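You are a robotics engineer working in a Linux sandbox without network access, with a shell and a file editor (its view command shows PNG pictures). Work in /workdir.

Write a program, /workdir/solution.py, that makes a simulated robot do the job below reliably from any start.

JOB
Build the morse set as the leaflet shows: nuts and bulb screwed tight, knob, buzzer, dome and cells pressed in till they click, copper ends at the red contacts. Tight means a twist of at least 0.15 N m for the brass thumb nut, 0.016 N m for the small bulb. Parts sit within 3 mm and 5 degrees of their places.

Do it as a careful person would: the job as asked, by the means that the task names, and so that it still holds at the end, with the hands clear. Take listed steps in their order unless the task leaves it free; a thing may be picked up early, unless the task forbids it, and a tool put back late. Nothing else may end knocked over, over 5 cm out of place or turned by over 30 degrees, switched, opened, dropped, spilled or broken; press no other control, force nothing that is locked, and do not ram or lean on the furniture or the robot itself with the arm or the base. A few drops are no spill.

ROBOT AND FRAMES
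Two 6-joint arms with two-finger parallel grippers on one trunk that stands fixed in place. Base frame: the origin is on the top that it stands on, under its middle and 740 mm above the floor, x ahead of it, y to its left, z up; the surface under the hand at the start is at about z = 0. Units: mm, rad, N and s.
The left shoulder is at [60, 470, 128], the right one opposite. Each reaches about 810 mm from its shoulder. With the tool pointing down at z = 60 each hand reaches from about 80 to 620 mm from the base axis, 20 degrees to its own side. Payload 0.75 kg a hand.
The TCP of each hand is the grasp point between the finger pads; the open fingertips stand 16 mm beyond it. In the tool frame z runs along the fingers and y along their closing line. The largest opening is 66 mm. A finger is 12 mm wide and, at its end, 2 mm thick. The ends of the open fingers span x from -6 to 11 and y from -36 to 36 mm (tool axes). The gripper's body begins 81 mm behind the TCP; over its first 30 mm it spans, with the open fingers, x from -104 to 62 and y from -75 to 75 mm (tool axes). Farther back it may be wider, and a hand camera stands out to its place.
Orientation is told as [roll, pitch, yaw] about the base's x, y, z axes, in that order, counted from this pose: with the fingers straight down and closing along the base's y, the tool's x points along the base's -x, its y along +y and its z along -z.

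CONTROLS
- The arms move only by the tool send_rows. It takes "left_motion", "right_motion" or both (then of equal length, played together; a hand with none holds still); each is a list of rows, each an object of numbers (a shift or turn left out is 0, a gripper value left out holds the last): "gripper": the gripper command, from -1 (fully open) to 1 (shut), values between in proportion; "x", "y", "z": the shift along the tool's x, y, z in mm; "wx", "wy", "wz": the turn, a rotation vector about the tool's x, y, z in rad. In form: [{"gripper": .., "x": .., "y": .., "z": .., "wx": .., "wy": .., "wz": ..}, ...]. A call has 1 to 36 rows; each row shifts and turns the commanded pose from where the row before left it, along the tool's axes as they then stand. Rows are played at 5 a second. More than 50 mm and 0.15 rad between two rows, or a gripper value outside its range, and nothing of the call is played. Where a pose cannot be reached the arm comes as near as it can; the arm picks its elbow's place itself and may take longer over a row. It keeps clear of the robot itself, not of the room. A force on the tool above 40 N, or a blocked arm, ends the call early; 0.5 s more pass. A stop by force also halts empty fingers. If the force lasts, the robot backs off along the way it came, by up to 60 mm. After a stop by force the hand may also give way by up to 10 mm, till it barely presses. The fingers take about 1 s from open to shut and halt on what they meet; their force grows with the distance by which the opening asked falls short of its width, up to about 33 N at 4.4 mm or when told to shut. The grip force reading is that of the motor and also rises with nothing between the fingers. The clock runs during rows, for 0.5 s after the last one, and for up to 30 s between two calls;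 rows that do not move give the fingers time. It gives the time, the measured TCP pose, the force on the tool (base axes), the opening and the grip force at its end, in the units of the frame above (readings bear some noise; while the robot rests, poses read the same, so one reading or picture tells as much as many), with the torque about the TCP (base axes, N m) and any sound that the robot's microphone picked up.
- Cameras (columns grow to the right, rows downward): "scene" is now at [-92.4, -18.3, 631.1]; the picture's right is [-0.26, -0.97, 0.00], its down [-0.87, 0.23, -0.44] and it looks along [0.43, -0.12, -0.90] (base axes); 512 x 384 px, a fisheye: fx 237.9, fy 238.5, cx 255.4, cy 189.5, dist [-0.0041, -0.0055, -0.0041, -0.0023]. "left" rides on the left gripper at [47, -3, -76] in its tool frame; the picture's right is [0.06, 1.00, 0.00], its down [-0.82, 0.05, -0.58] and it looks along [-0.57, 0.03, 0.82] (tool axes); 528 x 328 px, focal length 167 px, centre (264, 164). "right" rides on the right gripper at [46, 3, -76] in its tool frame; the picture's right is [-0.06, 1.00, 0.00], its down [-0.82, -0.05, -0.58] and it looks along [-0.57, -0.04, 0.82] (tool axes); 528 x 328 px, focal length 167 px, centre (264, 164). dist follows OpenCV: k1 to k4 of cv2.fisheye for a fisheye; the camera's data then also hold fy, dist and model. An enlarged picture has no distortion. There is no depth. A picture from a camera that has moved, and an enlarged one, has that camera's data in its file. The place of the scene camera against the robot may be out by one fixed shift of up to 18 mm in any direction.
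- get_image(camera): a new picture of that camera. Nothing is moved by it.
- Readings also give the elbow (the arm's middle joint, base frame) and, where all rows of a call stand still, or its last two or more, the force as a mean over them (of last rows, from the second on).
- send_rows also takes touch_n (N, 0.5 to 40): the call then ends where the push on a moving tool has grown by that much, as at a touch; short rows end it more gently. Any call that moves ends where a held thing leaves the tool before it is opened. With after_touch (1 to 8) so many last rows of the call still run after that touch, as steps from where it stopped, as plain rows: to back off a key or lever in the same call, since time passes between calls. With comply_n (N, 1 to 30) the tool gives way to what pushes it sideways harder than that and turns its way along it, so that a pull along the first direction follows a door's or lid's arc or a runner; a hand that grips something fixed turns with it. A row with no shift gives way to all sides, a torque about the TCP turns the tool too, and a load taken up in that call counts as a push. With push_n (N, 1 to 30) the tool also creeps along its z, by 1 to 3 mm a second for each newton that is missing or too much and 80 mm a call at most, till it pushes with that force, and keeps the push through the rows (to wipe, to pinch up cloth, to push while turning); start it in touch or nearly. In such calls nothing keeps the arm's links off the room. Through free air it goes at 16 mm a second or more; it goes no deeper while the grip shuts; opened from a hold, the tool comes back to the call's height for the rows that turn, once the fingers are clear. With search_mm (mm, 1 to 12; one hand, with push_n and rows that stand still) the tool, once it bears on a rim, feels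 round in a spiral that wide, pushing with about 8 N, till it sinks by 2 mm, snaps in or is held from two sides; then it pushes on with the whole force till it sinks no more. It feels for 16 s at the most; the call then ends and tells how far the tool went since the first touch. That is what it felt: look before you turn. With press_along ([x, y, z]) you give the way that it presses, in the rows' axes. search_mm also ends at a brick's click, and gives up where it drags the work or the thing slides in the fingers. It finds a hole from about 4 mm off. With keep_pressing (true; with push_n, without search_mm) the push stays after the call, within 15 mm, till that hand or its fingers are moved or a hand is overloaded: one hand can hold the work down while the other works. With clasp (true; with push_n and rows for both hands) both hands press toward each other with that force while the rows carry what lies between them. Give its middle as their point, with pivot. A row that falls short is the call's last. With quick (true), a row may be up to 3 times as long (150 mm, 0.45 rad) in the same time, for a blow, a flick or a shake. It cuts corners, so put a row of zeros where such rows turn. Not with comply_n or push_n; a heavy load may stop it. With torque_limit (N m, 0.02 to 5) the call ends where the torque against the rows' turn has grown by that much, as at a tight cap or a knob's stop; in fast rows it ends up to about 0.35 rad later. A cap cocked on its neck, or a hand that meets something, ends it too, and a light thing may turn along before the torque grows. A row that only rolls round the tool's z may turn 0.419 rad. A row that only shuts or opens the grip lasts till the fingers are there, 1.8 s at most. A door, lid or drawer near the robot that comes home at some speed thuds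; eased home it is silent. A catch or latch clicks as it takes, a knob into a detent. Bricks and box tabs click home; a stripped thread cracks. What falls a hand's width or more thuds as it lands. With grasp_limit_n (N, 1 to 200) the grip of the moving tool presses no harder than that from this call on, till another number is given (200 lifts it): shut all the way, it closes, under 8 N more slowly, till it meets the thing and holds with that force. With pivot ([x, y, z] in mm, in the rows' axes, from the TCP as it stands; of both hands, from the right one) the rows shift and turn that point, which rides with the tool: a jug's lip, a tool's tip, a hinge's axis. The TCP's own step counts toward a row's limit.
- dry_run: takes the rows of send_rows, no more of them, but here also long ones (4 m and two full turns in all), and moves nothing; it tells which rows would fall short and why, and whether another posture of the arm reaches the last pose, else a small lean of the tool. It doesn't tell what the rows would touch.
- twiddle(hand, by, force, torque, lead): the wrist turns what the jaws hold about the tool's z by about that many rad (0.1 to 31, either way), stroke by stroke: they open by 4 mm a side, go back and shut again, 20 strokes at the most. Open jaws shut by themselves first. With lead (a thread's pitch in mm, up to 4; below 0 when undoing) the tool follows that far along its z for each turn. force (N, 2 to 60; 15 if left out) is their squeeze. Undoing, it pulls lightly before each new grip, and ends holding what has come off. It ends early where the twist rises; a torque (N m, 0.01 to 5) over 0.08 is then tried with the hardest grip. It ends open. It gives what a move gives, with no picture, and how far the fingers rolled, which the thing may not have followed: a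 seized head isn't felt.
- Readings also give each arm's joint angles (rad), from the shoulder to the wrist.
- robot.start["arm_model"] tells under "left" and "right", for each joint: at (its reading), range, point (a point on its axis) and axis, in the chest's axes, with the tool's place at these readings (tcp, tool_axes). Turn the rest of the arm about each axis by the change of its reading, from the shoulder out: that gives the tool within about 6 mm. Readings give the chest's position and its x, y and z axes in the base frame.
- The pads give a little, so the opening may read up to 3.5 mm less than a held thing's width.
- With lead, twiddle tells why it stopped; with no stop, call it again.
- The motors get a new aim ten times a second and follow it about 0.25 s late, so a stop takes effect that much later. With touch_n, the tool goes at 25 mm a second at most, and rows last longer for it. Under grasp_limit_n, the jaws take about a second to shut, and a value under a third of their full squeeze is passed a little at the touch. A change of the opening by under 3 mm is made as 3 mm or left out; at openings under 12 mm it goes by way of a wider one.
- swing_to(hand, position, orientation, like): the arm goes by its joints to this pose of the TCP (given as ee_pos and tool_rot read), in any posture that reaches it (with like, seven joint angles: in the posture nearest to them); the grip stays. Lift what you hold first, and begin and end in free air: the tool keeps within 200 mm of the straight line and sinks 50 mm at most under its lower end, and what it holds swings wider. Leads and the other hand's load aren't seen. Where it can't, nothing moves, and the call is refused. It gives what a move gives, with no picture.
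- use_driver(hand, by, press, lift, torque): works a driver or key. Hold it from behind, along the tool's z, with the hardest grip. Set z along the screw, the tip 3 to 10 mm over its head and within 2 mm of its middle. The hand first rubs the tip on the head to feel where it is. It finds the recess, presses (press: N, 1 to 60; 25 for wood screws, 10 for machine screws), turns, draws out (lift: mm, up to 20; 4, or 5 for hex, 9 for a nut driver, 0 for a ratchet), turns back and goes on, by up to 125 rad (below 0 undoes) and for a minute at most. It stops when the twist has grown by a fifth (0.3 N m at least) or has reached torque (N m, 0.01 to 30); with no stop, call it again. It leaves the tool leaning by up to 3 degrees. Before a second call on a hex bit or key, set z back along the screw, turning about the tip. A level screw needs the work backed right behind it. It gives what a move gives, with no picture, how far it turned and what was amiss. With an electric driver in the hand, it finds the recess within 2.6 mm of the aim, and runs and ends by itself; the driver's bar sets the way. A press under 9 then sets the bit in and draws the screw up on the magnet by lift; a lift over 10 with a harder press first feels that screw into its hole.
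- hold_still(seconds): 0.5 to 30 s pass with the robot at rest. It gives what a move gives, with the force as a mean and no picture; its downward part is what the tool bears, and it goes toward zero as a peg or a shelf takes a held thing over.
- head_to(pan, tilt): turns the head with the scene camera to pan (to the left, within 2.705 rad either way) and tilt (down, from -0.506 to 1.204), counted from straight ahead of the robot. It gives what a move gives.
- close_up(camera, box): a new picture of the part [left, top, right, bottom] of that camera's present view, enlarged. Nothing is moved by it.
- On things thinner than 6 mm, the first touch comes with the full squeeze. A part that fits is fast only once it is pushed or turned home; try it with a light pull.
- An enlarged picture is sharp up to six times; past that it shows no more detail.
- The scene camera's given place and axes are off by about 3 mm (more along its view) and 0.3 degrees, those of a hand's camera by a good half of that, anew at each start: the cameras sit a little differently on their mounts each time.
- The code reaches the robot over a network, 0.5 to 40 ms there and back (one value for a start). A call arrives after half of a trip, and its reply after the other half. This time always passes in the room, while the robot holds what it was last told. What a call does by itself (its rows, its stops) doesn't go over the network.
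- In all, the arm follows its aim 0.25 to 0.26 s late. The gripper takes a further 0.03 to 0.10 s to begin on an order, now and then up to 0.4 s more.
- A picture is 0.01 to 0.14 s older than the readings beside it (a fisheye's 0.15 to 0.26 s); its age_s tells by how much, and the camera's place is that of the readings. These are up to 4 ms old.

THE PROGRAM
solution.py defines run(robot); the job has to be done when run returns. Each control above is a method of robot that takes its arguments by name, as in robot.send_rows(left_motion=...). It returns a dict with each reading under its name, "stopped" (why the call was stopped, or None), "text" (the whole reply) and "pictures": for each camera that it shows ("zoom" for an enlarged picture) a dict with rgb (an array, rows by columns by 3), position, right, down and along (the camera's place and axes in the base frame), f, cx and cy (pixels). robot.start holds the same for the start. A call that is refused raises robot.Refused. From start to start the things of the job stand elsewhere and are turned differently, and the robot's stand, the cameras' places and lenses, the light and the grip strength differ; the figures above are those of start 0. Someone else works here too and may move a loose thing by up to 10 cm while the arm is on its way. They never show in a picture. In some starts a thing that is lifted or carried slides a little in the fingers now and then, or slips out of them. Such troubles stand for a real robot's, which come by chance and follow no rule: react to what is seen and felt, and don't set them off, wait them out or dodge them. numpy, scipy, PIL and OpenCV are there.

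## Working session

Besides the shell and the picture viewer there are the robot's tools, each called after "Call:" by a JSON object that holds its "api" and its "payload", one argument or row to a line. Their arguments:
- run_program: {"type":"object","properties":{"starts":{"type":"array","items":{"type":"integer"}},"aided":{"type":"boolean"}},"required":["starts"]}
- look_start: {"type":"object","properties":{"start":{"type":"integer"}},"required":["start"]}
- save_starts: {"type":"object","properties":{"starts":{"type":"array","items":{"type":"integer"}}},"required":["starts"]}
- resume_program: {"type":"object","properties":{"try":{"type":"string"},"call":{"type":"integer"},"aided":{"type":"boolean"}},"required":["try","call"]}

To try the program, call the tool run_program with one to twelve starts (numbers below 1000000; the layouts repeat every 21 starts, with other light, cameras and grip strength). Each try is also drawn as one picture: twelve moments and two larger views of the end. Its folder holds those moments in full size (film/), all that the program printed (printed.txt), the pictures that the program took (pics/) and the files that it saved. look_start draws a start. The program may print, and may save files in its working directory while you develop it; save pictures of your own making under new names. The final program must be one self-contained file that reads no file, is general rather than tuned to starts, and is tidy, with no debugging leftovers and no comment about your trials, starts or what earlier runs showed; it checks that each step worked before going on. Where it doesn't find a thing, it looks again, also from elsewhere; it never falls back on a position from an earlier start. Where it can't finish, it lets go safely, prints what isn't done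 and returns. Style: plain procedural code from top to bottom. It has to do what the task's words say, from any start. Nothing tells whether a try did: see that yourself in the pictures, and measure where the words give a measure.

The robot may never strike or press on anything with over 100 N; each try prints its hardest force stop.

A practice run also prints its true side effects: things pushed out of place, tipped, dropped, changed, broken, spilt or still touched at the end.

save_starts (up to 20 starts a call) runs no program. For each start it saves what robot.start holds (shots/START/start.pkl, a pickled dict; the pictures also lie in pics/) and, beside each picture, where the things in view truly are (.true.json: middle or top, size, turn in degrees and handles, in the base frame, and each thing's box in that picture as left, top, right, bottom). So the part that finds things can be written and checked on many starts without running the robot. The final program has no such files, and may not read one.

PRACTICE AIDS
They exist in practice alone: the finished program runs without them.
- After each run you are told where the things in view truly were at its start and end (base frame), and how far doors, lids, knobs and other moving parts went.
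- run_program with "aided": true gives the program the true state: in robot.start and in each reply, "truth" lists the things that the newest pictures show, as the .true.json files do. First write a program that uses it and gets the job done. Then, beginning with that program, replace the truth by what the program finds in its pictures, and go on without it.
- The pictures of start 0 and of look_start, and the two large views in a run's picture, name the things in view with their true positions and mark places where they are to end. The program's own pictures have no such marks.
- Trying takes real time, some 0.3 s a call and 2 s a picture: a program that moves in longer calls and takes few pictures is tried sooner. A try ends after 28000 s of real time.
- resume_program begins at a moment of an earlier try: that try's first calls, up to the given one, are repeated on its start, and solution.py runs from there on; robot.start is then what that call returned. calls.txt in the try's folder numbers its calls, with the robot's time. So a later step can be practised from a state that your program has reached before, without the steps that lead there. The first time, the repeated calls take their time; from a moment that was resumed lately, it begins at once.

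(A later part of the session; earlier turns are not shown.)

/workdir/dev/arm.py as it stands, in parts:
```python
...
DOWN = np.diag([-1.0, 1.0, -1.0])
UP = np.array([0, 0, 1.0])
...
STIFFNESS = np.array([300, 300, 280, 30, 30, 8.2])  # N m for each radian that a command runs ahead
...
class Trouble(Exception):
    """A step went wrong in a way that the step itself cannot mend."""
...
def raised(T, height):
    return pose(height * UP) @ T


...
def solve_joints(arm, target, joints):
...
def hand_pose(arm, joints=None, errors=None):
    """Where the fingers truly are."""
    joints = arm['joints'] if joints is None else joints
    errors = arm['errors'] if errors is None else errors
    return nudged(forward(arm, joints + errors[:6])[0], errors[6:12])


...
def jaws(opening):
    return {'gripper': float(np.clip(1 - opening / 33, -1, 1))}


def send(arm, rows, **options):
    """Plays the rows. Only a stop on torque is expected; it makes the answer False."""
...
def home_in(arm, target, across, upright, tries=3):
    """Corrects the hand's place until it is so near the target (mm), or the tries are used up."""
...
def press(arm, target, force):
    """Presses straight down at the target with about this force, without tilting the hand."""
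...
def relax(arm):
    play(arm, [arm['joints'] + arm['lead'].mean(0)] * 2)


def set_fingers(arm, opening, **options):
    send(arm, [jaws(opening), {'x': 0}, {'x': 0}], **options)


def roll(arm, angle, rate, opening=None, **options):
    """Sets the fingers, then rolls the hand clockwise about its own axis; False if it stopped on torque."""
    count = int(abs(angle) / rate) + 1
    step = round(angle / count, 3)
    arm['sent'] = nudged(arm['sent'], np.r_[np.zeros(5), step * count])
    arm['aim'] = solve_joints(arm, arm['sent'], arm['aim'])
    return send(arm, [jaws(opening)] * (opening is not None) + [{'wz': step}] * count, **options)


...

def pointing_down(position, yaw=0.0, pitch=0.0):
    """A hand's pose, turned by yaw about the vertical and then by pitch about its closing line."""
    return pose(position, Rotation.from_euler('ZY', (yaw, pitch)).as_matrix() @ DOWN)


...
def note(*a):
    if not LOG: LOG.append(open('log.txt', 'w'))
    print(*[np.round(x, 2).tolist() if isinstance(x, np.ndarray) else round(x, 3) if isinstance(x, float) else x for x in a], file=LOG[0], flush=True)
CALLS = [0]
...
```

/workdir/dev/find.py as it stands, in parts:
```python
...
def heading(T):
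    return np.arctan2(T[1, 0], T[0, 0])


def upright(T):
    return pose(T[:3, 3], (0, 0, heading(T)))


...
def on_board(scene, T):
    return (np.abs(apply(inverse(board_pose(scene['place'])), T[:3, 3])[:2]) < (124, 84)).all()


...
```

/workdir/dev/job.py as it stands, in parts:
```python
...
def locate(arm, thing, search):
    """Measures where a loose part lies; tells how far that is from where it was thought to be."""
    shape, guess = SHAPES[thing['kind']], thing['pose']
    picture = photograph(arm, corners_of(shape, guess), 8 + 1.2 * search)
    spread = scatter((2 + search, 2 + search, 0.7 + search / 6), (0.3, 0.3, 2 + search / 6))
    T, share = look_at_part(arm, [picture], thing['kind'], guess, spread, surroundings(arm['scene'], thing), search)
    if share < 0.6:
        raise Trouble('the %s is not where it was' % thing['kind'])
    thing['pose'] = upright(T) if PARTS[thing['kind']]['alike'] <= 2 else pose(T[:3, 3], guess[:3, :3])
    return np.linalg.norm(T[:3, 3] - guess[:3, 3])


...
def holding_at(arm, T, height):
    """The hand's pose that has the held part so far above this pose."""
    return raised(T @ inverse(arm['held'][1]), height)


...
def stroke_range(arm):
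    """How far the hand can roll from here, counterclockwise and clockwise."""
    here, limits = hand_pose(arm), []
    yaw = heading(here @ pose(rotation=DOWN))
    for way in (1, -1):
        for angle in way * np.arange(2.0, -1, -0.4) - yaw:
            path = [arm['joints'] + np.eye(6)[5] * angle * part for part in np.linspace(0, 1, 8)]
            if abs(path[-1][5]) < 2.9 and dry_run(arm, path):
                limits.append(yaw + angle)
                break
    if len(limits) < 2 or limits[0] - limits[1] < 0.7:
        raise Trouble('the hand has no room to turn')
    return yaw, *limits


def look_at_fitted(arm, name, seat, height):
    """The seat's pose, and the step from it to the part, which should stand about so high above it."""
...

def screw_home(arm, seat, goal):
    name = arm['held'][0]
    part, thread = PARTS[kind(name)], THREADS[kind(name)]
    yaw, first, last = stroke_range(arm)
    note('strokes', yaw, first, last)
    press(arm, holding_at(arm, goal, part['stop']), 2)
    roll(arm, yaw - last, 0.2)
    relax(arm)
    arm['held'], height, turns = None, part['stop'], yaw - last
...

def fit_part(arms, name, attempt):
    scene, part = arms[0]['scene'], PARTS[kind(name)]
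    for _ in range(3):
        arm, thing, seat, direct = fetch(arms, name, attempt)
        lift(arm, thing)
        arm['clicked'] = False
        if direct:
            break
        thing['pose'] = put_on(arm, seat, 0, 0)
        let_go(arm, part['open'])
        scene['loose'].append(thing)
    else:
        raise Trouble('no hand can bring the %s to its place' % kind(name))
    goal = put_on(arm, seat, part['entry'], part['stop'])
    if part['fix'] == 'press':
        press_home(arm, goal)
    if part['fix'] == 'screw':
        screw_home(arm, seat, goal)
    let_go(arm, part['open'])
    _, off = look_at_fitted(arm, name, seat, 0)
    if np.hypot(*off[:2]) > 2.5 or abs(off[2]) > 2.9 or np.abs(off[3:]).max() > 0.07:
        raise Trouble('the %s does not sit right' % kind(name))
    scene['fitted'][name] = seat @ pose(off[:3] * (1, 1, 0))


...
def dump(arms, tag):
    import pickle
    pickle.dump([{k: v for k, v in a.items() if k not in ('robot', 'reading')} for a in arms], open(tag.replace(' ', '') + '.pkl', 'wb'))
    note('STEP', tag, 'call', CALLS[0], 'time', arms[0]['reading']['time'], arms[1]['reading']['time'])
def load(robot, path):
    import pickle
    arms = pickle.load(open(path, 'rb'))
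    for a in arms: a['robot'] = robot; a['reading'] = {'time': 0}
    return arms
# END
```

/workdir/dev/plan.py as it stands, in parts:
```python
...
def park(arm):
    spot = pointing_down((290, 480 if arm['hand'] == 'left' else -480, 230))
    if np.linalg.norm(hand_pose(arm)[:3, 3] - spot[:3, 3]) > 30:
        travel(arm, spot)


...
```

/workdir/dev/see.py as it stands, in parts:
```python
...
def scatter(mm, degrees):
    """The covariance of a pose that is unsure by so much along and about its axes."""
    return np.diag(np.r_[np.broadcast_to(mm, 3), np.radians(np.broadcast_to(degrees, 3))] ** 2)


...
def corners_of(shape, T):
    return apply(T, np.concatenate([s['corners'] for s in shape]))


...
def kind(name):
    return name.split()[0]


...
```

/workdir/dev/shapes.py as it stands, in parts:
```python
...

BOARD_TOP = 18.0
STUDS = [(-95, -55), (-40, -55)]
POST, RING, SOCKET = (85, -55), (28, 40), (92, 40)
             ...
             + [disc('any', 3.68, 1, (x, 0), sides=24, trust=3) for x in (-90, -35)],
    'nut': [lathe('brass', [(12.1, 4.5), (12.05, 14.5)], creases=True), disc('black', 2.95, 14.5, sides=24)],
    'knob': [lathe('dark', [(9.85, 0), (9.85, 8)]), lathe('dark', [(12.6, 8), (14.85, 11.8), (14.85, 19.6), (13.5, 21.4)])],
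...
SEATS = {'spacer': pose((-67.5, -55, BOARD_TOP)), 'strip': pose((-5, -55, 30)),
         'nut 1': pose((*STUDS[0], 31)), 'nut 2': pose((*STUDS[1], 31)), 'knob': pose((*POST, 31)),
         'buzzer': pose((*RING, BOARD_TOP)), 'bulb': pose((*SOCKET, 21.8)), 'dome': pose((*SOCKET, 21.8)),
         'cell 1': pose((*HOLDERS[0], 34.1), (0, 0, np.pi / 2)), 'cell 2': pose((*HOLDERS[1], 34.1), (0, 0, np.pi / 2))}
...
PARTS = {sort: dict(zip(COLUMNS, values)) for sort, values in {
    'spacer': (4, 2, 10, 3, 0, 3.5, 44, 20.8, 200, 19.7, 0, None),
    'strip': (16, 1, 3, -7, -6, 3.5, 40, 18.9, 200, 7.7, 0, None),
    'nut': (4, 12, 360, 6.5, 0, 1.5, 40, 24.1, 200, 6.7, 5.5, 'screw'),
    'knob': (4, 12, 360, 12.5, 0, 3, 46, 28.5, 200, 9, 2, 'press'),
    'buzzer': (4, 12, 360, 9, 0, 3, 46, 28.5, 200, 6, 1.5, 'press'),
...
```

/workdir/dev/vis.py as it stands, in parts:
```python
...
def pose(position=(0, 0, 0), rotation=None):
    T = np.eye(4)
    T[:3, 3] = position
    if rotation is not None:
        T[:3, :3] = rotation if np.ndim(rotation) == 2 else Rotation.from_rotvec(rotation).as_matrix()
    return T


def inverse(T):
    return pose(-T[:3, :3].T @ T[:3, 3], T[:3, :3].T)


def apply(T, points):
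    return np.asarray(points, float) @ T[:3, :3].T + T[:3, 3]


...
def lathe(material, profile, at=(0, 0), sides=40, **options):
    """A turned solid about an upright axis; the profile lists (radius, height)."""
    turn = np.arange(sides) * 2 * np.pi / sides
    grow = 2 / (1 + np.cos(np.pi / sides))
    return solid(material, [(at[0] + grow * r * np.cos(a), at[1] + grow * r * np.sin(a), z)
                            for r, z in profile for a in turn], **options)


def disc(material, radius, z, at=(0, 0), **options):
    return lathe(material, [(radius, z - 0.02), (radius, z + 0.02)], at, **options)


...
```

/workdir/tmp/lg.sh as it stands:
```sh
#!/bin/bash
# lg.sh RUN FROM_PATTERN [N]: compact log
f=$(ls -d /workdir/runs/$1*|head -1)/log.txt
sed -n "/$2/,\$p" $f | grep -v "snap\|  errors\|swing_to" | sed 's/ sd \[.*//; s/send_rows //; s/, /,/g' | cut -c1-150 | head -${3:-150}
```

Call:
{"api": "run_program", "payload": {
  "starts": [1]
}}

```text
start 1: the program crashed; ended at 171 s after 116 calls; force stops 0; side effects: morse nut0 is still touched; picture: runs/032_start1/film.png
truly, at the start (base frame, mm): morse board middle [183.0, -18.0, 20.0], turned -90.0 degrees; spacer block middle [233.0, 190.0, 10.0], turned 0.0 degrees; brass strip middle [165.0, 265.0, 21.0], turned 0.0 degrees; brass thumb nut middle [153.0, 189.0, 11.0], turned 90.0 degrees; brass thumb nut middle [107.0, 189.0, 11.0], turned 90.0 degrees; round cell middle [218.0, -271.0, 17.0], turned -92.0 degrees; round cell middle [215.0, -341.0, 17.0], turned 88.0 degrees; key knob middle [62.0, 189.0, 15.0], turned 90.0 degrees; buzzer middle [143.0, -263.0, 14.0], turned 88.0 degrees; lamp dome middle [140.0, -343.0, 23.0], turned 88.0 degrees; orange t-shirt middle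 [289.0, 547.0, 31.0], its own corners (two of the hem, then the upper outer ends) [[321.0, 558.0, 9.0], [295.0, 565.0, 1.0], [231.0, 633.0, 1.0], [316.0, 447.0, 2.0]], the middle of its top edge [245.0, 530.0, 2.0], 21% lying open; buzzer parts tray middle [167.0, -304.0, 7.0], turned -92.0 degrees; magnifying glass middle [630.0, 560.0, 9.0], turned -65.0 degrees; tape measure middle [650.0, -530.0, 33.0], turned -70.0 degrees; key parts tray middle [165.0, 225.0, 10.0], turned -90.0 degrees; morse set leaflet middle [415.0, -15.0, 133.0], turned -89.0 degrees
truly, at the end (base frame, mm): morse board middle [183.0, -18.0, 20.0], turned -90.0 degrees; spacer block middle [127.0, 49.0, 24.0], turned -90.0 degrees; brass strip middle [128.0, -14.0, 34.0], turned -90.0 degrees; brass thumb nut middle [127.0, 77.0, 45.0], turned 150.0 degrees; brass thumb nut middle [107.0, 189.0, 11.0], turned 90.0 degrees; round cell middle [218.0, -271.0, 17.0], turned -92.0 degrees; round cell middle [215.0, -341.0, 17.0], turned 88.0 degrees; key knob middle [62.0, 189.0, 15.0], turned 90.0 degrees; buzzer middle [143.0, -263.0, 14.0], turned 88.0 degrees; lamp dome middle [140.0, -343.0, 23.0], turned 88.0 degrees; key parts tray middle [165.0, 225.0, 10.0], turned -90.0 degrees; morse set leaflet middle [415.0, -15.0, 133.0], turned -89.0 degrees; buzzer parts tray middle [167.0, -304.0, 7.0], turned -92.0 degrees; tape measure middle [650.0, -530.0, 33.0], turned -70.0 degrees; offcut bin middle [620.0, -680.0, 63.0], turned -90.0 degrees
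Traceback (most recent call last):
  File "/workdir/dev/job.py", line 293, in run
    fit_part(arms, name, 0)
    ~~~~~~~~^^^^^^^^^^^^^^^
  File "/workdir/dev/job.py", line 279, in fit_part
    screw_home(arm, seat, goal)
    ~~~~~~~~~~^^^^^^^^^^^^^^^^^
  File "/workdir/dev/job.py", line 227, in screw_home
    roll(arm, yaw - last, 0.2)
    ~~~~^^^^^^^^^^^^^^^^^^^^^^
  File "/workdir/dev/arm.py", line 258, in roll
    return send(arm, [jaws(opening)] * (opening is not None) + [{'wz': step}] * count, **options)
                      ~~~~^^^^^^^^^
  File "/workdir/dev/arm.py", line 137, in jaws
    return {'gripper': float(np.clip(1 - opening / 33, -1, 1))}
                                         ~~~~~~~~^~~~
TypeError: unsupported operand type(s) for /: 'NoneType' and 'int'
```

```bash
cd /workdir; python - <<'EOF'
s=open('/workdir/dev/arm.py').read()
s=s.replace("""    return send(arm, [jaws(opening)] * (opening is not None) + [{'wz': step}] * count, **options)""","""    fingers = [] if opening is None else [jaws(opening)]
    return send(arm, fingers + [{'wz': step}] * count, **options)""")
open('/workdir/dev/arm.py','w').write(s)
s=open('/workdir/dev/job.py').read()
s=s.replace("""    pickle.dump([{k: v for k, v in a.items() if k not in ('robot', 'reading')} for a in arms],""","""    pickle.dump([{k: v for k, v in a.items() if k not in ('robot', 'reading')} | {'calls': CALLS[0]} for a in arms],""")
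s=s.replace("    return arms\n# END","    CALLS[0] = arms[0].get('calls', 0)\n    return arms\n# END")
open('/workdir/dev/job.py','w').write(s)
EOF
cat > tmp/res.sh <<'EOF'
#!/bin/bash
# res.sh RUN STEP: make solution.py resume from the dump before STEP
d=$(ls -d /workdir/runs/$1*|head -1)
cat > /workdir/solution.py <<EOT
import sys; sys.path.insert(0,'/workdir/dev')
from job import *
def run(robot):
    arms=load(robot,'$d/$2.pkl')
    for name in SEATS:
        if name not in arms[0]['scene']['fitted']:
            dump(arms,name); fit_part(arms,name,0)
    for arm in arms: park(arm)
EOT
grep STEP $d/log.txt
EOF
chmod +x tmp/res.sh; tmp/res.sh 032 nut1; tmp/lg.sh 032 'STEP strip' | grep -v "^board"
```

```text
STEP spacer call 13 time 5.3 9.1
STEP strip call 57 time 88.1 9.1
STEP nut 1 call 88 time 133.2 9.1
STEP strip call 57 time 88.1 9.1
PLAN strip left direct [0.04,-89.31]
   #62 l 33  t 96.3 [161.45,265.69,83.97] w 65.8 F [-1.7,1.2,1.7]
strip 0.899 [3.08,1.3,2.13,-0.0,0.02,0.27]
   #64 l 13  t 99.5 [162.82,267.99,48.45] w 39.8 F [-2.0,1.1,-3.5]
strip 0.93 [-0.63,0.01,-0.31,-0.0,-0.01,-0.11]
   #66 l 16  t 103.2 [163.06,267.02,28.2] w 39.8 F [3.2,-4.0,-3.3]
  error [0.26,-1.09,1.34]
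   #67 l 5  t 104.8 [162.87,267.7,28.12] w 39.8 F [2.0,-3.6,-2.6]
  error [0.07,-0.4,1.26]
   #68 l 4  t 106.1 [163.22,268.31,27.12] w 39.8 F [1.3,-0.5,-4.2]
  error [0.42,0.21,0.26]
  error [0.42,0.21,0.26]
   #69 l 2  t 107.0 [163.22,268.31,27.12] w 39.8 F [1.4,-4.0,-2.7]
   #70 l 3 {'grasp_limit_n': 200} t 108.5 [163.22,268.3,27.22] w 18.9 F [1.8,-4.4,-0.1]
   #71 l 21  t 113.2 [163.84,269.05,76.0] w 18.9 F [0.1,1.3,-2.2]
   #74 l 32  t 120.9 [132.64,-8.07,55.75] w 18.9 F [-1.3,3.9,-0.6]
strip 0.725 [0.3,-0.17,-0.32,0.03,0.7,0.04]
strip 0.937 [0.15,-0.22,-2.2,0.02,0.35,0.23]
  held [-2.22,-0.22,11.46] [-0.05,0.39,-0.13]
  off seat [-0.36,0.88,14.13,-0.02,0.61,0.32]
   #77 l 6  t 122.8 [131.78,-8.37,52.35] w 18.9 F [-1.3,2.0,-1.3]
strip 0.947 [-0.17,0.01,0.02,-0.01,-0.04,0.02]
  held [-2.04,-0.21,11.44] [-0.04,0.36,-0.15]
  off seat [-0.38,0.04,10.73,-0.19,0.17,-0.01]
   #80 l 11  t 125.7 [131.95,-8.63,41.94] w 18.9 F [0.5,-2.8,3.2]
  error [-0.06,0.73,-1.22]
   #81 l 4  t 127.0 [132.33,-9.43,41.73] w 18.9 F [0.0,-6.8,5.0]
  error [0.33,-0.06,0.27]
strip 0.917 [-0.32,0.05,-0.23,-0.01,0.14,-0.04]
strip 0.918 [-0.27,0.04,-0.62,-0.02,0.16,-0.05]
  held [-1.72,-0.16,11.67] [-0.03,0.5,-0.1]
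  off seat [0.25,0.27,-0.04,-0.11,0.04,0.02]
   #84 l 2  t 128.1 [132.41,-9.57,41.68] w 18.9 F [0.4,-0.1,4.1]
   #85 l 3  t 129.4 [132.31,-9.37,41.68] w 39.9 F [-1.0,7.5,0.0]
   #86 l 16  t 133.2 [131.93,-9.16,60.29] w 39.9 F [0.6,-2.0,-1.8]
strip 0.941 [0.1,0.33,-1.35,-0.19,0.86,-0.04]
  fitted [0.1,0.33,-1.35,-0.19,0.86,-0.04]
STEP nut 1 call 88 time 133.2 9.1
PLAN nut 1 left direct [0.0,60.0]
   #93 l 33  t 141.6 [151.47,190.61,83.92] w 65.9 F [0.3,-2.6,1.2]
nut 0.743 [4.26,0.32,1.33,0.01,0.04,-0.51]
   #95 l 13  t 144.8 [156.61,190.56,49.31] w 39.9 F [1.5,-2.7,-1.2]
nut 0.762 [-0.55,-0.02,-0.63,-0.01,0.1,-0.21]
   #97 l 15  t 148.4 [155.98,190.34,27.52] w 39.9 F [-0.3,-1.5,-1.4]
  error [0.41,-1.13,0.32]
   #98 l 4  t 149.9 [155.86,189.9,28.22] w 39.9 F [-1.2,2.8,-0.6]
  error [0.29,-1.56,1.02]
   #99 l 5  t 151.4 [155.55,191.33,26.23] w 39.9 F [-0.2,-0.8,-3.5]
  error [-0.02,-0.13,-0.98]
  error [-0.02,-0.13,-0.98]
   #100 l 2  t 152.3 [155.56,191.33,26.33] w 39.9 F [0.6,-4.0,-1.1]
   #101 l 3 {'grasp_limit_n': 200} t 153.8 [156.33,191.56,26.52] w 24.1 F [0.4,-1.3,-0.2]
   #102 l 21  t 158.5 [155.68,191.72,76.0] w 24.1 F [-1.3,2.2,-1.9]
   #105 l 25  t 164.8 [131.17,79.9,69.01] w 24.1 F [1.1,-2.8,0.1]
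nut 1 0.772 [-0.8,-0.02,-0.33,0.01,0.08,0.0]
nut 1 0.773 [-0.85,-0.02,-0.52,-0.05,1.56,-0.0]
  held [2.25,-0.02,21.96] [-0.0,-0.01,0.08]
  off seat [-0.13,0.93,15.79,0.39,-0.03,-0.05]
   #108 l 6  t 166.7 [131.69,80.47,63.53] w 24.1 F [0.5,4.1,-2.6]
nut 1 0.793 [0.13,0.02,-0.2,-0.01,0.14,0.0]
  held [2.12,-0.0,22.16] [0.01,0.13,0.08]
  off seat [0.27,0.21,10.13,0.22,-0.02,0.03]
   #111 l 8  t 168.9 [131.32,80.19,60.0] w 24.1 F [-1.4,4.8,1.9]
  error [0.28,-0.28,1.24]
nut 1 0.843 [0.02,-0.0,-0.1,-0.03,0.12,-0.0]
nut 1 0.85 [-0.23,-0.01,0.02,-0.06,1.42,-0.0]
  held [2.1,-0.0,22.27] [0.03,0.25,0.08]
  off seat [-0.19,-0.31,6.57,0.11,0.17,-0.07]
strokes 1.05 1.2 -2.0
   #116 l 5  t 170.7 [131.3,80.16,59.99] w 24.1 F [0.6,-4.1,10.8]
```

```bash
cd /workdir; python - <<'EOF'
s=open('/workdir/dev/job.py').read()
s=s.replace("""    spread = scatter((2 + search, 2 + search, 0.7 + search / 6), (0.3, 0.3, 2 + search / 6))
""","""    spread = scatter((2 + search, 2 + search, search / 8), (0.3, 0.3, 2 + search / 6))
""")
s=s.replace("""    thing['pose'] = upright(T) if PARTS""","""    bottom = corners_of(shape, T)[:, 2].min()
    grounds = [BOARD_TOP] if on_board(arm['scene'], T) else [0, TRAY_FLOOR, STRIP_REST]
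    drop = min((bottom - ground for ground in grounds), key=abs)
    T = raised(T, -drop if abs(drop) < 3.5 else 0)
    thing['pose'] = upright(T) if PARTS""")
open('/workdir/dev/job.py','w').write(s)
s=open('/workdir/dev/shapes.py').read()
s=s.replace("BOARD_TOP = 18.0\n","BOARD_TOP, TRAY_FLOOR, STRIP_REST = 18.0, 4.0, 16.0\n")
s=s.replace("'nut': [lathe('brass', [(12.1, 4.5), (12.05, 14.5)], creases=True), disc('black', 2.95, 14.5, sides=24)],",
"'nut': [lathe('brass', [(12.1, 4.5), (12.05, 14.5)], creases=True), disc('black', 2.95, 14.5, sides=24),\n            lathe('brass', [(5.5, 0), (5.5, 4.5)], sides=12, trust=0)],")
open('/workdir/dev/shapes.py','w').write(s)
EOF
```

```text
(no output)
```

Call:
{"api": "resume_program", "payload": {
  "try": "032_start1",
  "call": 88
}}

```text
start 1: the program crashed; ended at 540 s after 255 calls; force stops 0; side effects: none; picture: runs/033_start1/film.png
truly, at the start (base frame, mm): morse board middle [183.0, -18.0, 20.0], turned -90.0 degrees; spacer block middle [233.0, 190.0, 10.0], turned 0.0 degrees; brass strip middle [165.0, 265.0, 21.0], turned 0.0 degrees; brass thumb nut middle [153.0, 189.0, 11.0], turned 90.0 degrees; brass thumb nut middle [107.0, 189.0, 11.0], turned 90.0 degrees; round cell middle [218.0, -271.0, 17.0], turned -92.0 degrees; round cell middle [215.0, -341.0, 17.0], turned 88.0 degrees; key knob middle [62.0, 189.0, 15.0], turned 90.0 degrees; buzzer middle [143.0, -263.0, 14.0], turned 88.0 degrees; lamp dome middle [140.0, -343.0, 23.0], turned 88.0 degrees; orange t-shirt middle [289.0, 547.0, 31.0], its own corners (two of the hem, then the upper outer ends) [[321.0, 558.0, 9.0], [295.0, 565.0, 1.0], [231.0, 633.0, 1.0], [316.0, 447.0, 2.0]], the middle of its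 top edge [245.0, 530.0, 2.0], 21% lying open; buzzer parts tray middle [167.0, -304.0, 7.0], turned -92.0 degrees; magnifying glass middle [630.0, 560.0, 9.0], turned -65.0 degrees; tape measure middle [650.0, -530.0, 33.0], turned -70.0 degrees; key parts tray middle [165.0, 225.0, 10.0], turned -90.0 degrees; morse set leaflet middle [415.0, -15.0, 133.0], turned -89.0 degrees
truly, at the end (base frame, mm): morse board middle [167.0, 1.0, 20.0], turned -99.0 degrees; spacer block middle [124.0, 76.0, 24.0], turned -99.0 degrees; brass strip middle [114.0, 14.0, 35.0], turned -99.0 degrees; brass thumb nut middle [128.0, 104.0, 39.0], turned 160.0 degrees; brass thumb nut middle [119.0, 49.0, 39.0], turned 160.0 degrees; round cell middle [218.0, -271.0, 17.0], turned -92.0 degrees; round cell middle [215.0, -341.0, 17.0], turned 88.0 degrees; key knob middle [62.0, 189.0, 15.0], turned 90.0 degrees; buzzer middle [143.0, -263.0, 14.0], turned 88.0 degrees; lamp dome middle [140.0, -343.0, 23.0], turned 88.0 degrees; key parts tray middle [165.0, 225.0, 10.0], turned -90.0 degrees; morse set leaflet middle [415.0, -15.0, 133.0], turned -89.0 degrees; buzzer parts tray middle [167.0, -304.0, 7.0], turned -92.0 degrees; tape measure middle [650.0, -530.0, 33.0], turned -70.0 degrees; offcut bin middle [620.0, -680.0, 63.0], turned -90.0 degrees
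Traceback (most recent call last):
  File "solution.py", line 7, in run
    dump(arms,name); fit_part(arms,name,0)
                     ~~~~~~~~^^^^^^^^^^^^^
  File "/workdir/dev/job.py", line 283, in fit_part
    screw_home(arm, seat, goal)
    ~~~~~~~~~~^^^^^^^^^^^^^^^^^
  File "/workdir/dev/job.py", line 255, in screw_home
    roll(arm, 0.1, 0.1)
    ~~~~^^^^^^^^^^^^^^^
  File "/workdir/dev/arm.py", line 259, in roll
    return send(arm, fingers + [{'wz': step}] * count, **options)
  File "/workdir/dev/arm.py", line 148, in send
    raise Trouble(reading['stopped'] or 'the arm could not get there')
arm.Trouble: stopped in row 2 (left hand): the held thing left the tool; the commanded pose is now the measured one
```

```bash
cd /workdir; tmp/lg.sh 033 'strokes' 400 | grep -v "^board\|error\|^nut\|^   #.* l [2-6]  t" | cut -c1-170 | sed -n '1,125p'
```

```text
strokes 1.045 1.2 -2.0
   #29 l 16  t 175.8 [129.05,77.59,58.52] w 24.1 F [-1.2,-5.6,7.1]
   #31 l 9  t 179.2 [130.79,77.12,58.41] w 35.1 F [0.4,-5.4,0.0]
   #32 l 8  t 181.4 [131.14,78.71,53.04] w 35.1 F [-0.2,2.2,-1.2]
  fitted [-1.03,-0.26,7.02,0.97,0.58,-0.07]
   #37 l 14 {'torque_limit': 0.13} t 189.6 [130.12,80.05,52.95] w 24.1 F [0.3,-1.4,-0.5]
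  stroke 0 turned 6.245 twist -51.433 True
   #38 l 9  t 192.1 [131.06,79.55,53.04] w 35.1 F [-1.1,2.6,-2.7]
   #42 l 14 {'torque_limit': 0.13} t 201.4 [130.7,81.29,52.14] w 24.1 F [-2.1,5.9,-0.2]
  stroke 1 turned 9.445 twist -51.454 True
   #43 l 9  t 203.9 [130.96,80.98,52.43] w 35.1 F [0.3,2.1,-0.5]
  fitted [-0.17,-0.28,4.99,-0.26,0.86,-0.11]
   #47 l 14 {'torque_limit': 0.13} t 210.0 [130.65,82.21,52.06] w 24.1 F [0.0,0.0,-0.1]
  stroke 2 turned 12.645 twist -51.401 True
   #48 l 9  t 212.5 [131.79,81.92,52.22] w 35.1 F [0.4,4.9,-1.9]
   #50 l 14 {'torque_limit': 0.13} t 218.1 [131.65,82.24,52.35] w 24.0 F [-1.0,3.8,0.0]
  stroke 3 turned 15.845 twist -51.462 True
   #51 l 10  t 220.8 [131.89,82.25,52.51] w 35.0 F [1.3,-5.1,-0.9]
  fitted [-0.42,-0.2,4.2,0.32,0.89,-0.04]
   #55 l 14 {'torque_limit': 0.13} t 227.0 [132.27,83.1,52.45] w 24.0 F [0.1,2.9,-0.9]
  stroke 4 turned 19.045 twist -51.439 True
   #56 l 9  t 229.5 [132.31,82.39,52.5] w 35.0 F [-0.1,1.0,-0.8]
   #57 l 7  t 231.6 [132.73,82.27,51.8] w 35.0 F [0.5,-2.9,-1.3]
   #60 l 14 {'torque_limit': 0.13} t 239.5 [132.22,83.67,52.45] w 24.1 F [-1.7,7.7,-0.8]
  stroke 5 turned 22.245 twist -51.447 True
   #61 l 9  t 242.0 [132.95,82.97,52.52] w 35.1 F [0.8,-5.5,-0.9]
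  fitted [-0.56,-0.19,3.38,0.21,1.58,-0.14]
   #67 l 14 {'torque_limit': 0.13} t 251.7 [132.18,84.5,52.75] w 24.1 F [-0.3,2.3,-0.1]
  stroke 6 turned 25.445 twist -51.441 True
   #68 l 9  t 254.2 [131.94,84.27,52.93] w 35.1 F [-1.0,1.7,-2.3]
   #73 l 14 {'torque_limit': 0.13} t 264.8 [133.17,86.21,51.68] w 24.1 F [0.2,2.8,-0.5]
  stroke 7 turned 28.645 twist -51.384 True
   #74 l 9  t 267.3 [133.03,85.3,52.13] w 35.1 F [0.0,-1.2,0.3]
  fitted [-0.45,-0.21,2.33,0.9,0.53,-0.05]
   #78 l 14 {'torque_limit': 0.13} t 273.6 [132.87,86.65,51.86] w 24.1 F [-1.5,5.7,0.1]
  stroke 8 turned 31.845 twist -51.431 True
   #79 l 9  t 276.2 [133.2,85.12,52.31] w 35.1 F [-0.1,-0.8,-0.4]
   #84 l 14 {'torque_limit': 0.13} t 286.9 [132.12,87.13,51.55] w 24.1 F [-0.1,-2.9,0.8]
  stroke 9 turned 35.045 twist -51.374 True
   #85 l 9  t 289.4 [133.78,87.32,51.74] w 35.1 F [-0.1,1.2,0.3]
  fitted [-0.68,-0.24,1.55,0.86,1.01,-0.02]
   #91 l 14 {'torque_limit': 0.13} t 296.9 [132.69,87.99,51.66] w 24.1 F [1.2,-2.4,1.3] stopped in row 13 (left hand): the torque grew by the amount a
  stroke 10 turned 38.245 twist 0.027 False
  fitted [-0.54,0.81,1.47,0.69,0.59,0.11]
    twist 0.216 24.1 [-0.19,0.04,0.28]
    twist 0.258 24.1 [0.07,0.09,0.35]
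    twist 0.324 24.1 [-0.18,-0.03,0.3]
   #107 l 15  t 315.8 [136.6,86.07,73.75] w 40.1 F [0.5,-4.1,-0.9]
  fitted [-0.38,0.98,2.08,1.08,0.36,-0.09]
STEP nut 2 call 109 time 315.8 0
PLAN nut 2 left direct [0.0,60.0]
   #114 l 20  t 321.7 [107.01,189.52,82.78] w 66.0 F [1.8,-3.4,0.2]
   #116 l 13  t 324.9 [110.33,190.22,48.49] w 40.0 F [-0.4,0.2,-2.4]
   #118 l 15  t 328.5 [109.0,190.73,27.02] w 40.0 F [-0.5,-3.4,-0.2]
   #120 l 3 {'grasp_limit_n': 200} t 330.7 [108.9,190.65,27.1] w 24.1 F [0.1,-1.7,0.8]
   #121 l 21  t 335.4 [108.77,191.17,85.29] w 24.1 F [0.4,-2.0,-1.1]
   #124 l 25  t 341.6 [130.86,33.22,70.23] w 24.1 F [-0.5,-0.2,0.1]
  held [0.58,-0.02,22.92] [0.03,-0.12,-0.02]
  off seat [-0.14,1.62,16.02,0.53,-0.3,-0.32]
   #127 l 7  t 343.8 [132.89,32.46,68.02] w 24.1 F [-0.6,2.4,0.8]
  held [0.68,-0.04,22.81] [0.08,-0.13,-0.01]
  off seat [0.11,-0.59,14.0,0.01,0.03,0.34]
   #130 l 11  t 346.6 [132.22,33.88,60.51] w 24.1 F [-1.4,7.7,-1.3]
  held [0.95,-0.02,22.77] [0.11,-0.14,-0.02]
  off seat [0.02,-0.32,6.55,0.11,-0.06,0.07]
strokes 1.048 1.2 -2.0
   #136 l 16  t 352.1 [130.99,33.54,59.68] w 24.1 F [0.4,-0.6,10.2]
   #138 l 9  t 355.5 [131.61,32.7,59.66] w 35.1 F [0.8,-1.6,1.2]
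   #139 l 8  t 357.6 [130.67,35.21,51.92] w 35.1 F [-0.8,9.4,-1.1]
  fitted [-0.85,0.02,6.9,1.05,0.85,-0.03]
   #145 l 14 {'torque_limit': 0.13} t 365.0 [130.54,36.15,51.0] w 24.1 F [-1.4,1.9,0.0]
  stroke 0 turned 6.248 twist -51.459 True
   #146 l 9  t 367.6 [132.34,35.73,50.88] w 35.1 F [-0.7,4.1,-1.7]
   #151 l 14 {'torque_limit': 0.13} t 378.1 [131.94,36.34,52.21] w 24.1 F [-0.5,4.3,1.9]
  stroke 1 turned 9.448 twist -51.432 True
   #152 l 9  t 380.6 [132.04,34.81,52.37] w 35.1 F [-1.6,4.7,0.3]
  fitted [-0.37,0.22,5.93,1.14,0.69,-0.05]
   #156 l 14 {'torque_limit': 0.13} t 387.6 [130.42,34.13,51.83] w 24.1 F [-0.4,-1.1,0.9]
  stroke 2 turned 12.648 twist -51.42 True
   #157 l 9  t 390.1 [132.14,34.81,51.55] w 35.1 F [-0.3,-0.7,-1.1]
   #162 l 14 {'torque_limit': 0.13} t 400.2 [130.66,34.58,52.39] w 24.0 F [0.6,-0.4,0.0]
  stroke 3 turned 15.848 twist -51.429 True
   #163 l 9  t 402.8 [132.09,34.88,52.78] w 35.0 F [-0.2,1.2,0.2]
  fitted [-1.06,-0.33,4.85,0.63,0.62,-0.11]
   #168 l 14 {'torque_limit': 0.13} t 411.0 [130.9,35.45,51.71] w 24.0 F [-0.8,2.1,0.1]
  stroke 4 turned 19.048 twist -51.427 True
   #169 l 9  t 413.6 [131.69,34.14,52.08] w 35.0 F [1.1,-0.7,1.3]
   #173 l 14 {'torque_limit': 0.13} t 421.2 [130.39,35.17,52.27] w 24.1 F [-0.4,2.7,0.2]
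  stroke 5 turned 22.248 twist -51.415 True
   #174 l 9  t 423.7 [131.8,34.15,52.36] w 35.1 F [1.3,-5.8,2.1]
   #175 l 7  t 425.6 [131.04,35.84,51.81] w 35.1 F [-0.3,5.4,-2.3]
  fitted [-1.14,0.06,4.36,0.81,0.86,0.05]
   #181 l 14 {'torque_limit': 0.13} t 435.2 [129.72,35.94,51.4] w 24.1 F [1.2,-3.0,1.4]
  stroke 6 turned 25.448 twist -51.355 True
   #182 l 9  t 437.7 [130.33,35.45,51.38] w 35.1 F [0.1,-0.2,0.2]
   #187 l 14 {'torque_limit': 0.13} t 447.9 [130.2,36.29,51.16] w 24.1 F [-0.8,6.6,0.3]
  stroke 7 turned 28.648 twist -51.374 True
   #188 l 9  t 450.6 [131.41,36.08,51.16] w 35.1 F [-1.1,5.8,-0.9]
  fitted [-1.95,-0.36,4.45,0.24,0.13,-0.05]
   #195 l 14 {'torque_limit': 0.13} t 462.5 [130.42,36.66,50.79] w 24.1 F [-0.1,-4.4,5.5]
  stroke 8 turned 31.848 twist -51.379 True
   #196 l 9  t 465.0 [130.82,35.97,50.77] w 35.1 F [0.1,2.2,-0.8]
   #197 l 7  t 466.9 [130.83,38.78,49.21] w 35.1 F [0.5,0.6,-2.1]
   #201 l 14 {'torque_limit': 0.13} t 476.1 [128.53,38.57,50.58] w 24.1 F [-1.8,3.6,1.8]
  stroke 9 turned 35.048 twist -51.379 True
   #202 l 9  t 478.7 [130.32,37.58,50.46] w 35.1 F [-1.0,3.4,-0.7]
  fitted [-0.45,0.09,2.42,1.51,0.74,0.07]
   #209 l 14 {'torque_limit': 0.13} t 489.4 [128.83,38.65,50.57] w 24.1 F [0.5,-0.1,-0.6] stopped in row 13 (left hand): the torque grew by the amount
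  stroke 10 turned 38.248 twist 0.031 False
  fitted [-1.07,1.7,1.8,0.8,0.49,0.03]
    twist 0.213 24.1 [0.22,0.07,0.19]
    twist 0.235 24.1 [0.19,0.12,0.26]
    twist 0.33 24.1 [0.2,0.17,0.34]
    twist 0.345 24.1 [0.1,0.07,0.34]
    twist 0.34 24.0 [0.38,0.06,0.31]
    twist 0.222 24.1 [0.0,0.0,0.21]
    twist 0.261 24.1 [0.05,0.05,0.34]
    twist 0.332 24.0 [0.15,-0.12,0.33]
    twist 0.276 24.0 [0.11,-0.01,0.3]
    twist 0.32 24.2 [0.12,0.05,0.3]
    twist 0.378 24.3 [-0.08,0.04,0.32]
    twist 0.26 24.1 [0.2,0.06,0.25]
   #232 l 7  t 514.1 [133.41,41.26,48.75] w 35.2 F [0.1,3.6,0.3]
   #233 l 10  t 516.7 [130.63,38.06,52.07] w 35.1 F [-0.7,1.9,-1.0]
   #235 l 14 {'torque_limit': 0.13} t 518.9 [127.04,37.92,52.35] w 24.1 F [0.7,-3.9,1.9] stopped in row 3 (left hand): the torque grew by the amount a
```

```bash
cd /workdir
python - <<'EOF'
s=open('/workdir/dev/arm.py').read()
a=s.index("def roll("); b=s.index("def pointing_down(")
s=s[:a]+'''def roll(arm, angle, rate, opening=None, about=None, **options):
    """Sets the fingers, then rolls the hand clockwise, about its own axis or a point; False if it stopped on torque."""
    count = int(abs(angle) / rate) + 1
    step, pivot = round(angle / count, 3), np.zeros(3)
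    if about is not None:
        pivot[:2] = apply(inverse(hand_pose(arm)), about)[:2].round(1)
        options['pivot'] = pivot.tolist()
    arm['sent'] = arm['sent'] @ pose(pivot, (0, 0, step * count)) @ pose(-pivot)
    arm['aim'] = solve_joints(arm, arm['sent'], arm['aim'] - np.eye(6)[5] * angle)
    fingers = [] if opening is None else [jaws(opening)]
    return send(arm, fingers + [{'wz': step}] * count, **options)


def twist(arm):
    """The clockwise torque of the last joint's motor (N m)."""
    return STIFFNESS[5] * (arm['joints'] - arm['aim'])[5]


'''+s[b:]
open('/workdir/dev/arm.py','w').write(s)
s=open('/workdir/dev/shapes.py').read()
s=s.replace("[(12.1, 4.5), (12.05, 14.5)]","[(12.25, 4.5), (12.22, 14.5)]")
open('/workdir/dev/shapes.py','w').write(s)
s=open('/workdir/dev/job.py').read()
a=s.index("def screw_home("); b=s.index("def fit_part(")
s=s[:a]+'''def yaw_of(T):
    return heading(T @ pose(rotation=DOWN))


def regrip(arm, name, seat, height, yaw, aside):
    """Opens, rolls back, looks, and brings the open fingers around the part again; gives its seat and its height."""
    relax(arm)
    roll(arm, yaw_of(hand_pose(arm)) - yaw, 0.4, PARTS[kind(name)]['width'] + 11)
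    goal, off = look_at_fitted(arm, name, seat, height)
    home_in(arm, pointing_down(goal[:3, 3] + THREADS[kind(name)]['tips'] * UP, yaw) @ pose((-aside, 0, -16)), 0.9, 1.3)
    return goal, off[2]


def screw_home(arm, seat, goal):
    name = arm['held'][0]
    part, thread = PARTS[kind(name)], THREADS[kind(name)]
    yaw, first, last = stroke_range(arm)
    note('strokes', yaw, first, last)
    press(arm, holding_at(arm, goal, part['stop']), 2)
    roll(arm, yaw - last, 0.2, about=goal[:3, 3])
    arm['held'], height = None, part['stop']
    for stroke in range(int(2 * thread['angle'] / (first - last)) + 2):
        goal, height = regrip(arm, name, seat, max(0, height - 0.5), first, 1)
        free = roll(arm, first - last, 0.25 if height > 2.5 else 0.13, 0, goal[:3, 3], torque_limit=0.11)
        note('  stroke', stroke, 'twist', twist(arm), free, arm['scene']['place'])
        if not free or twist(arm) > thread['seated']:
            goal, height = regrip(arm, name, seat, 0, min(first, last + 2), 3.5)
            set_fingers(arm, 0)
            if height < 2.5:
                press(arm, hand_pose(arm), thread['press'])
                for _ in range(8):
                    roll(arm, 0.08, 0.1, about=goal[:3, 3])
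                    note('    twist', twist(arm), arm['width'], arm['reading'][arm['hand'] + '_moment'])
                    if twist(arm) > thread['tight']:
                        return
    raise Trouble('the %s does not get tight' % kind(name))


THREADS = {'nut': {'tips': 6, 'angle': 36, 'seated': 0.17, 'tight': 0.26, 'press': 6},
           'bulb': {'tips': 17.5, 'angle': 20, 'seated': 0.08, 'tight': 0.08, 'press': 1}}


'''+s[b:]
s=s.replace("yaw = heading(here @ pose(rotation=DOWN))","yaw = yaw_of(here)").replace("np.arange(2.0, -1, -0.4)","np.arange(2.4, -1, -0.4)")
s=s.replace("arms[0].get('calls', 0)","arms[0].get('calls', 88)")
open('/workdir/dev/job.py','w').write(s)
EOF
```

```text
(no output)
```

Call:
{"api": "resume_program", "payload": {
  "try": "032_start1",
  "call": 88
}}

```text
start 1: the program crashed; ended at 767 s after 636 calls; force stops 0; side effects: morse bulb is still touched; picture: runs/034_start1/film.png
truly, at the start (base frame, mm): morse board middle [183.0, -18.0, 20.0], turned -90.0 degrees; spacer block middle [233.0, 190.0, 10.0], turned 0.0 degrees; brass strip middle [165.0, 265.0, 21.0], turned 0.0 degrees; brass thumb nut middle [153.0, 189.0, 11.0], turned 90.0 degrees; brass thumb nut middle [107.0, 189.0, 11.0], turned 90.0 degrees; round cell middle [218.0, -271.0, 17.0], turned -92.0 degrees; round cell middle [215.0, -341.0, 17.0], turned 88.0 degrees; key knob middle [62.0, 189.0, 15.0], turned 90.0 degrees; buzzer middle [143.0, -263.0, 14.0], turned 88.0 degrees; lamp dome middle [140.0, -343.0, 23.0], turned 88.0 degrees; orange t-shirt middle [289.0, 547.0, 31.0], its own corners (two of the hem, then the upper outer ends) [[321.0, 558.0, 9.0], [295.0, 565.0, 1.0], [231.0, 633.0, 1.0], [316.0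, 447.0, 2.0]], the middle of its top edge [245.0, 530.0, 2.0], 21% lying open; buzzer parts tray middle [167.0, -304.0, 7.0], turned -92.0 degrees; magnifying glass middle [630.0, 560.0, 9.0], turned -65.0 degrees; tape measure middle [650.0, -530.0, 33.0], turned -70.0 degrees; key parts tray middle [165.0, 225.0, 10.0], turned -90.0 degrees; morse set leaflet middle [415.0, -15.0, 133.0], turned -89.0 degrees
truly, at the end (base frame, mm): morse board middle [173.0, 1.0, 20.0], turned -95.0 degrees; spacer block middle [125.0, 73.0, 24.0], turned -95.0 degrees; brass strip middle [119.0, 11.0, 35.0], turned -95.0 degrees; brass thumb nut middle [127.0, 101.0, 39.0], turned 166.0 degrees; brass thumb nut middle [122.0, 46.0, 39.0], turned 166.0 degrees; round cell middle [219.0, -270.0, 17.0], turned -93.0 degrees; round cell middle [215.0, -340.0, 17.0], turned 87.0 degrees; key knob middle [111.0, -79.0, 42.0], turned 90.0 degrees; buzzer middle [210.0, -30.0, 28.0], turned 84.0 degrees; small bulb middle [204.0, -94.0, 54.0], turned 147.0 degrees; lamp dome middle [140.0, -341.0, 23.0], turned 87.0 degrees; morse set leaflet middle [415.0, -15.0, 133.0], turned -89.0 degrees; orange t-shirt middle [289.0, 547.0, 31.0], its own corners (two of the hem, then the upper outer ends) [[321.0, 558.0, 9.0], [295.0, 565.0, 1.0], [231.0, 633.0, 1.0], [316.0, 447.0, 2.0]], the middle of its top edge [245.0, 530.0, 2.0], 21% lying open; buzzer parts tray middle [167.0, -303.0, 7.0], turned -93.0 degrees; key parts tray middle [165.0, 225.0, 10.0], turned -90.0 degrees; magnifying glass middle [630.0, 560.0, 9.0], turned -65.0 degrees
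Traceback (most recent call last):
  File "solution.py", line 7, in run
    dump(arms,name); fit_part(arms,name,0)
                     ~~~~~~~~^^^^^^^^^^^^^
  File "/workdir/dev/job.py", line 280, in fit_part
    goal = put_on(arm, seat, part['entry'], part['stop'])
  File "/workdir/dev/job.py", line 164, in put_on
    goal = sight(arm, seat, True)
  File "/workdir/dev/job.py", line 150, in sight
    measure_held(arm, pictures, [(BOARD, board)] + with_fitted(scene, board), loosely)
    ~~~~~~~~~~~~^^^^^^^^^^^^^^^^^^^^^^^^^^^^^^^^^^^^^^^^^^^^^^^^^^^^^^^^^^^^^^^^^^^^^^
  File "/workdir/dev/job.py", line 85, in measure_held
    raise Trouble('the %s does not sit in the fingers as it should' % kind(name))
arm.Trouble: the bulb does not sit in the fingers as it should
```

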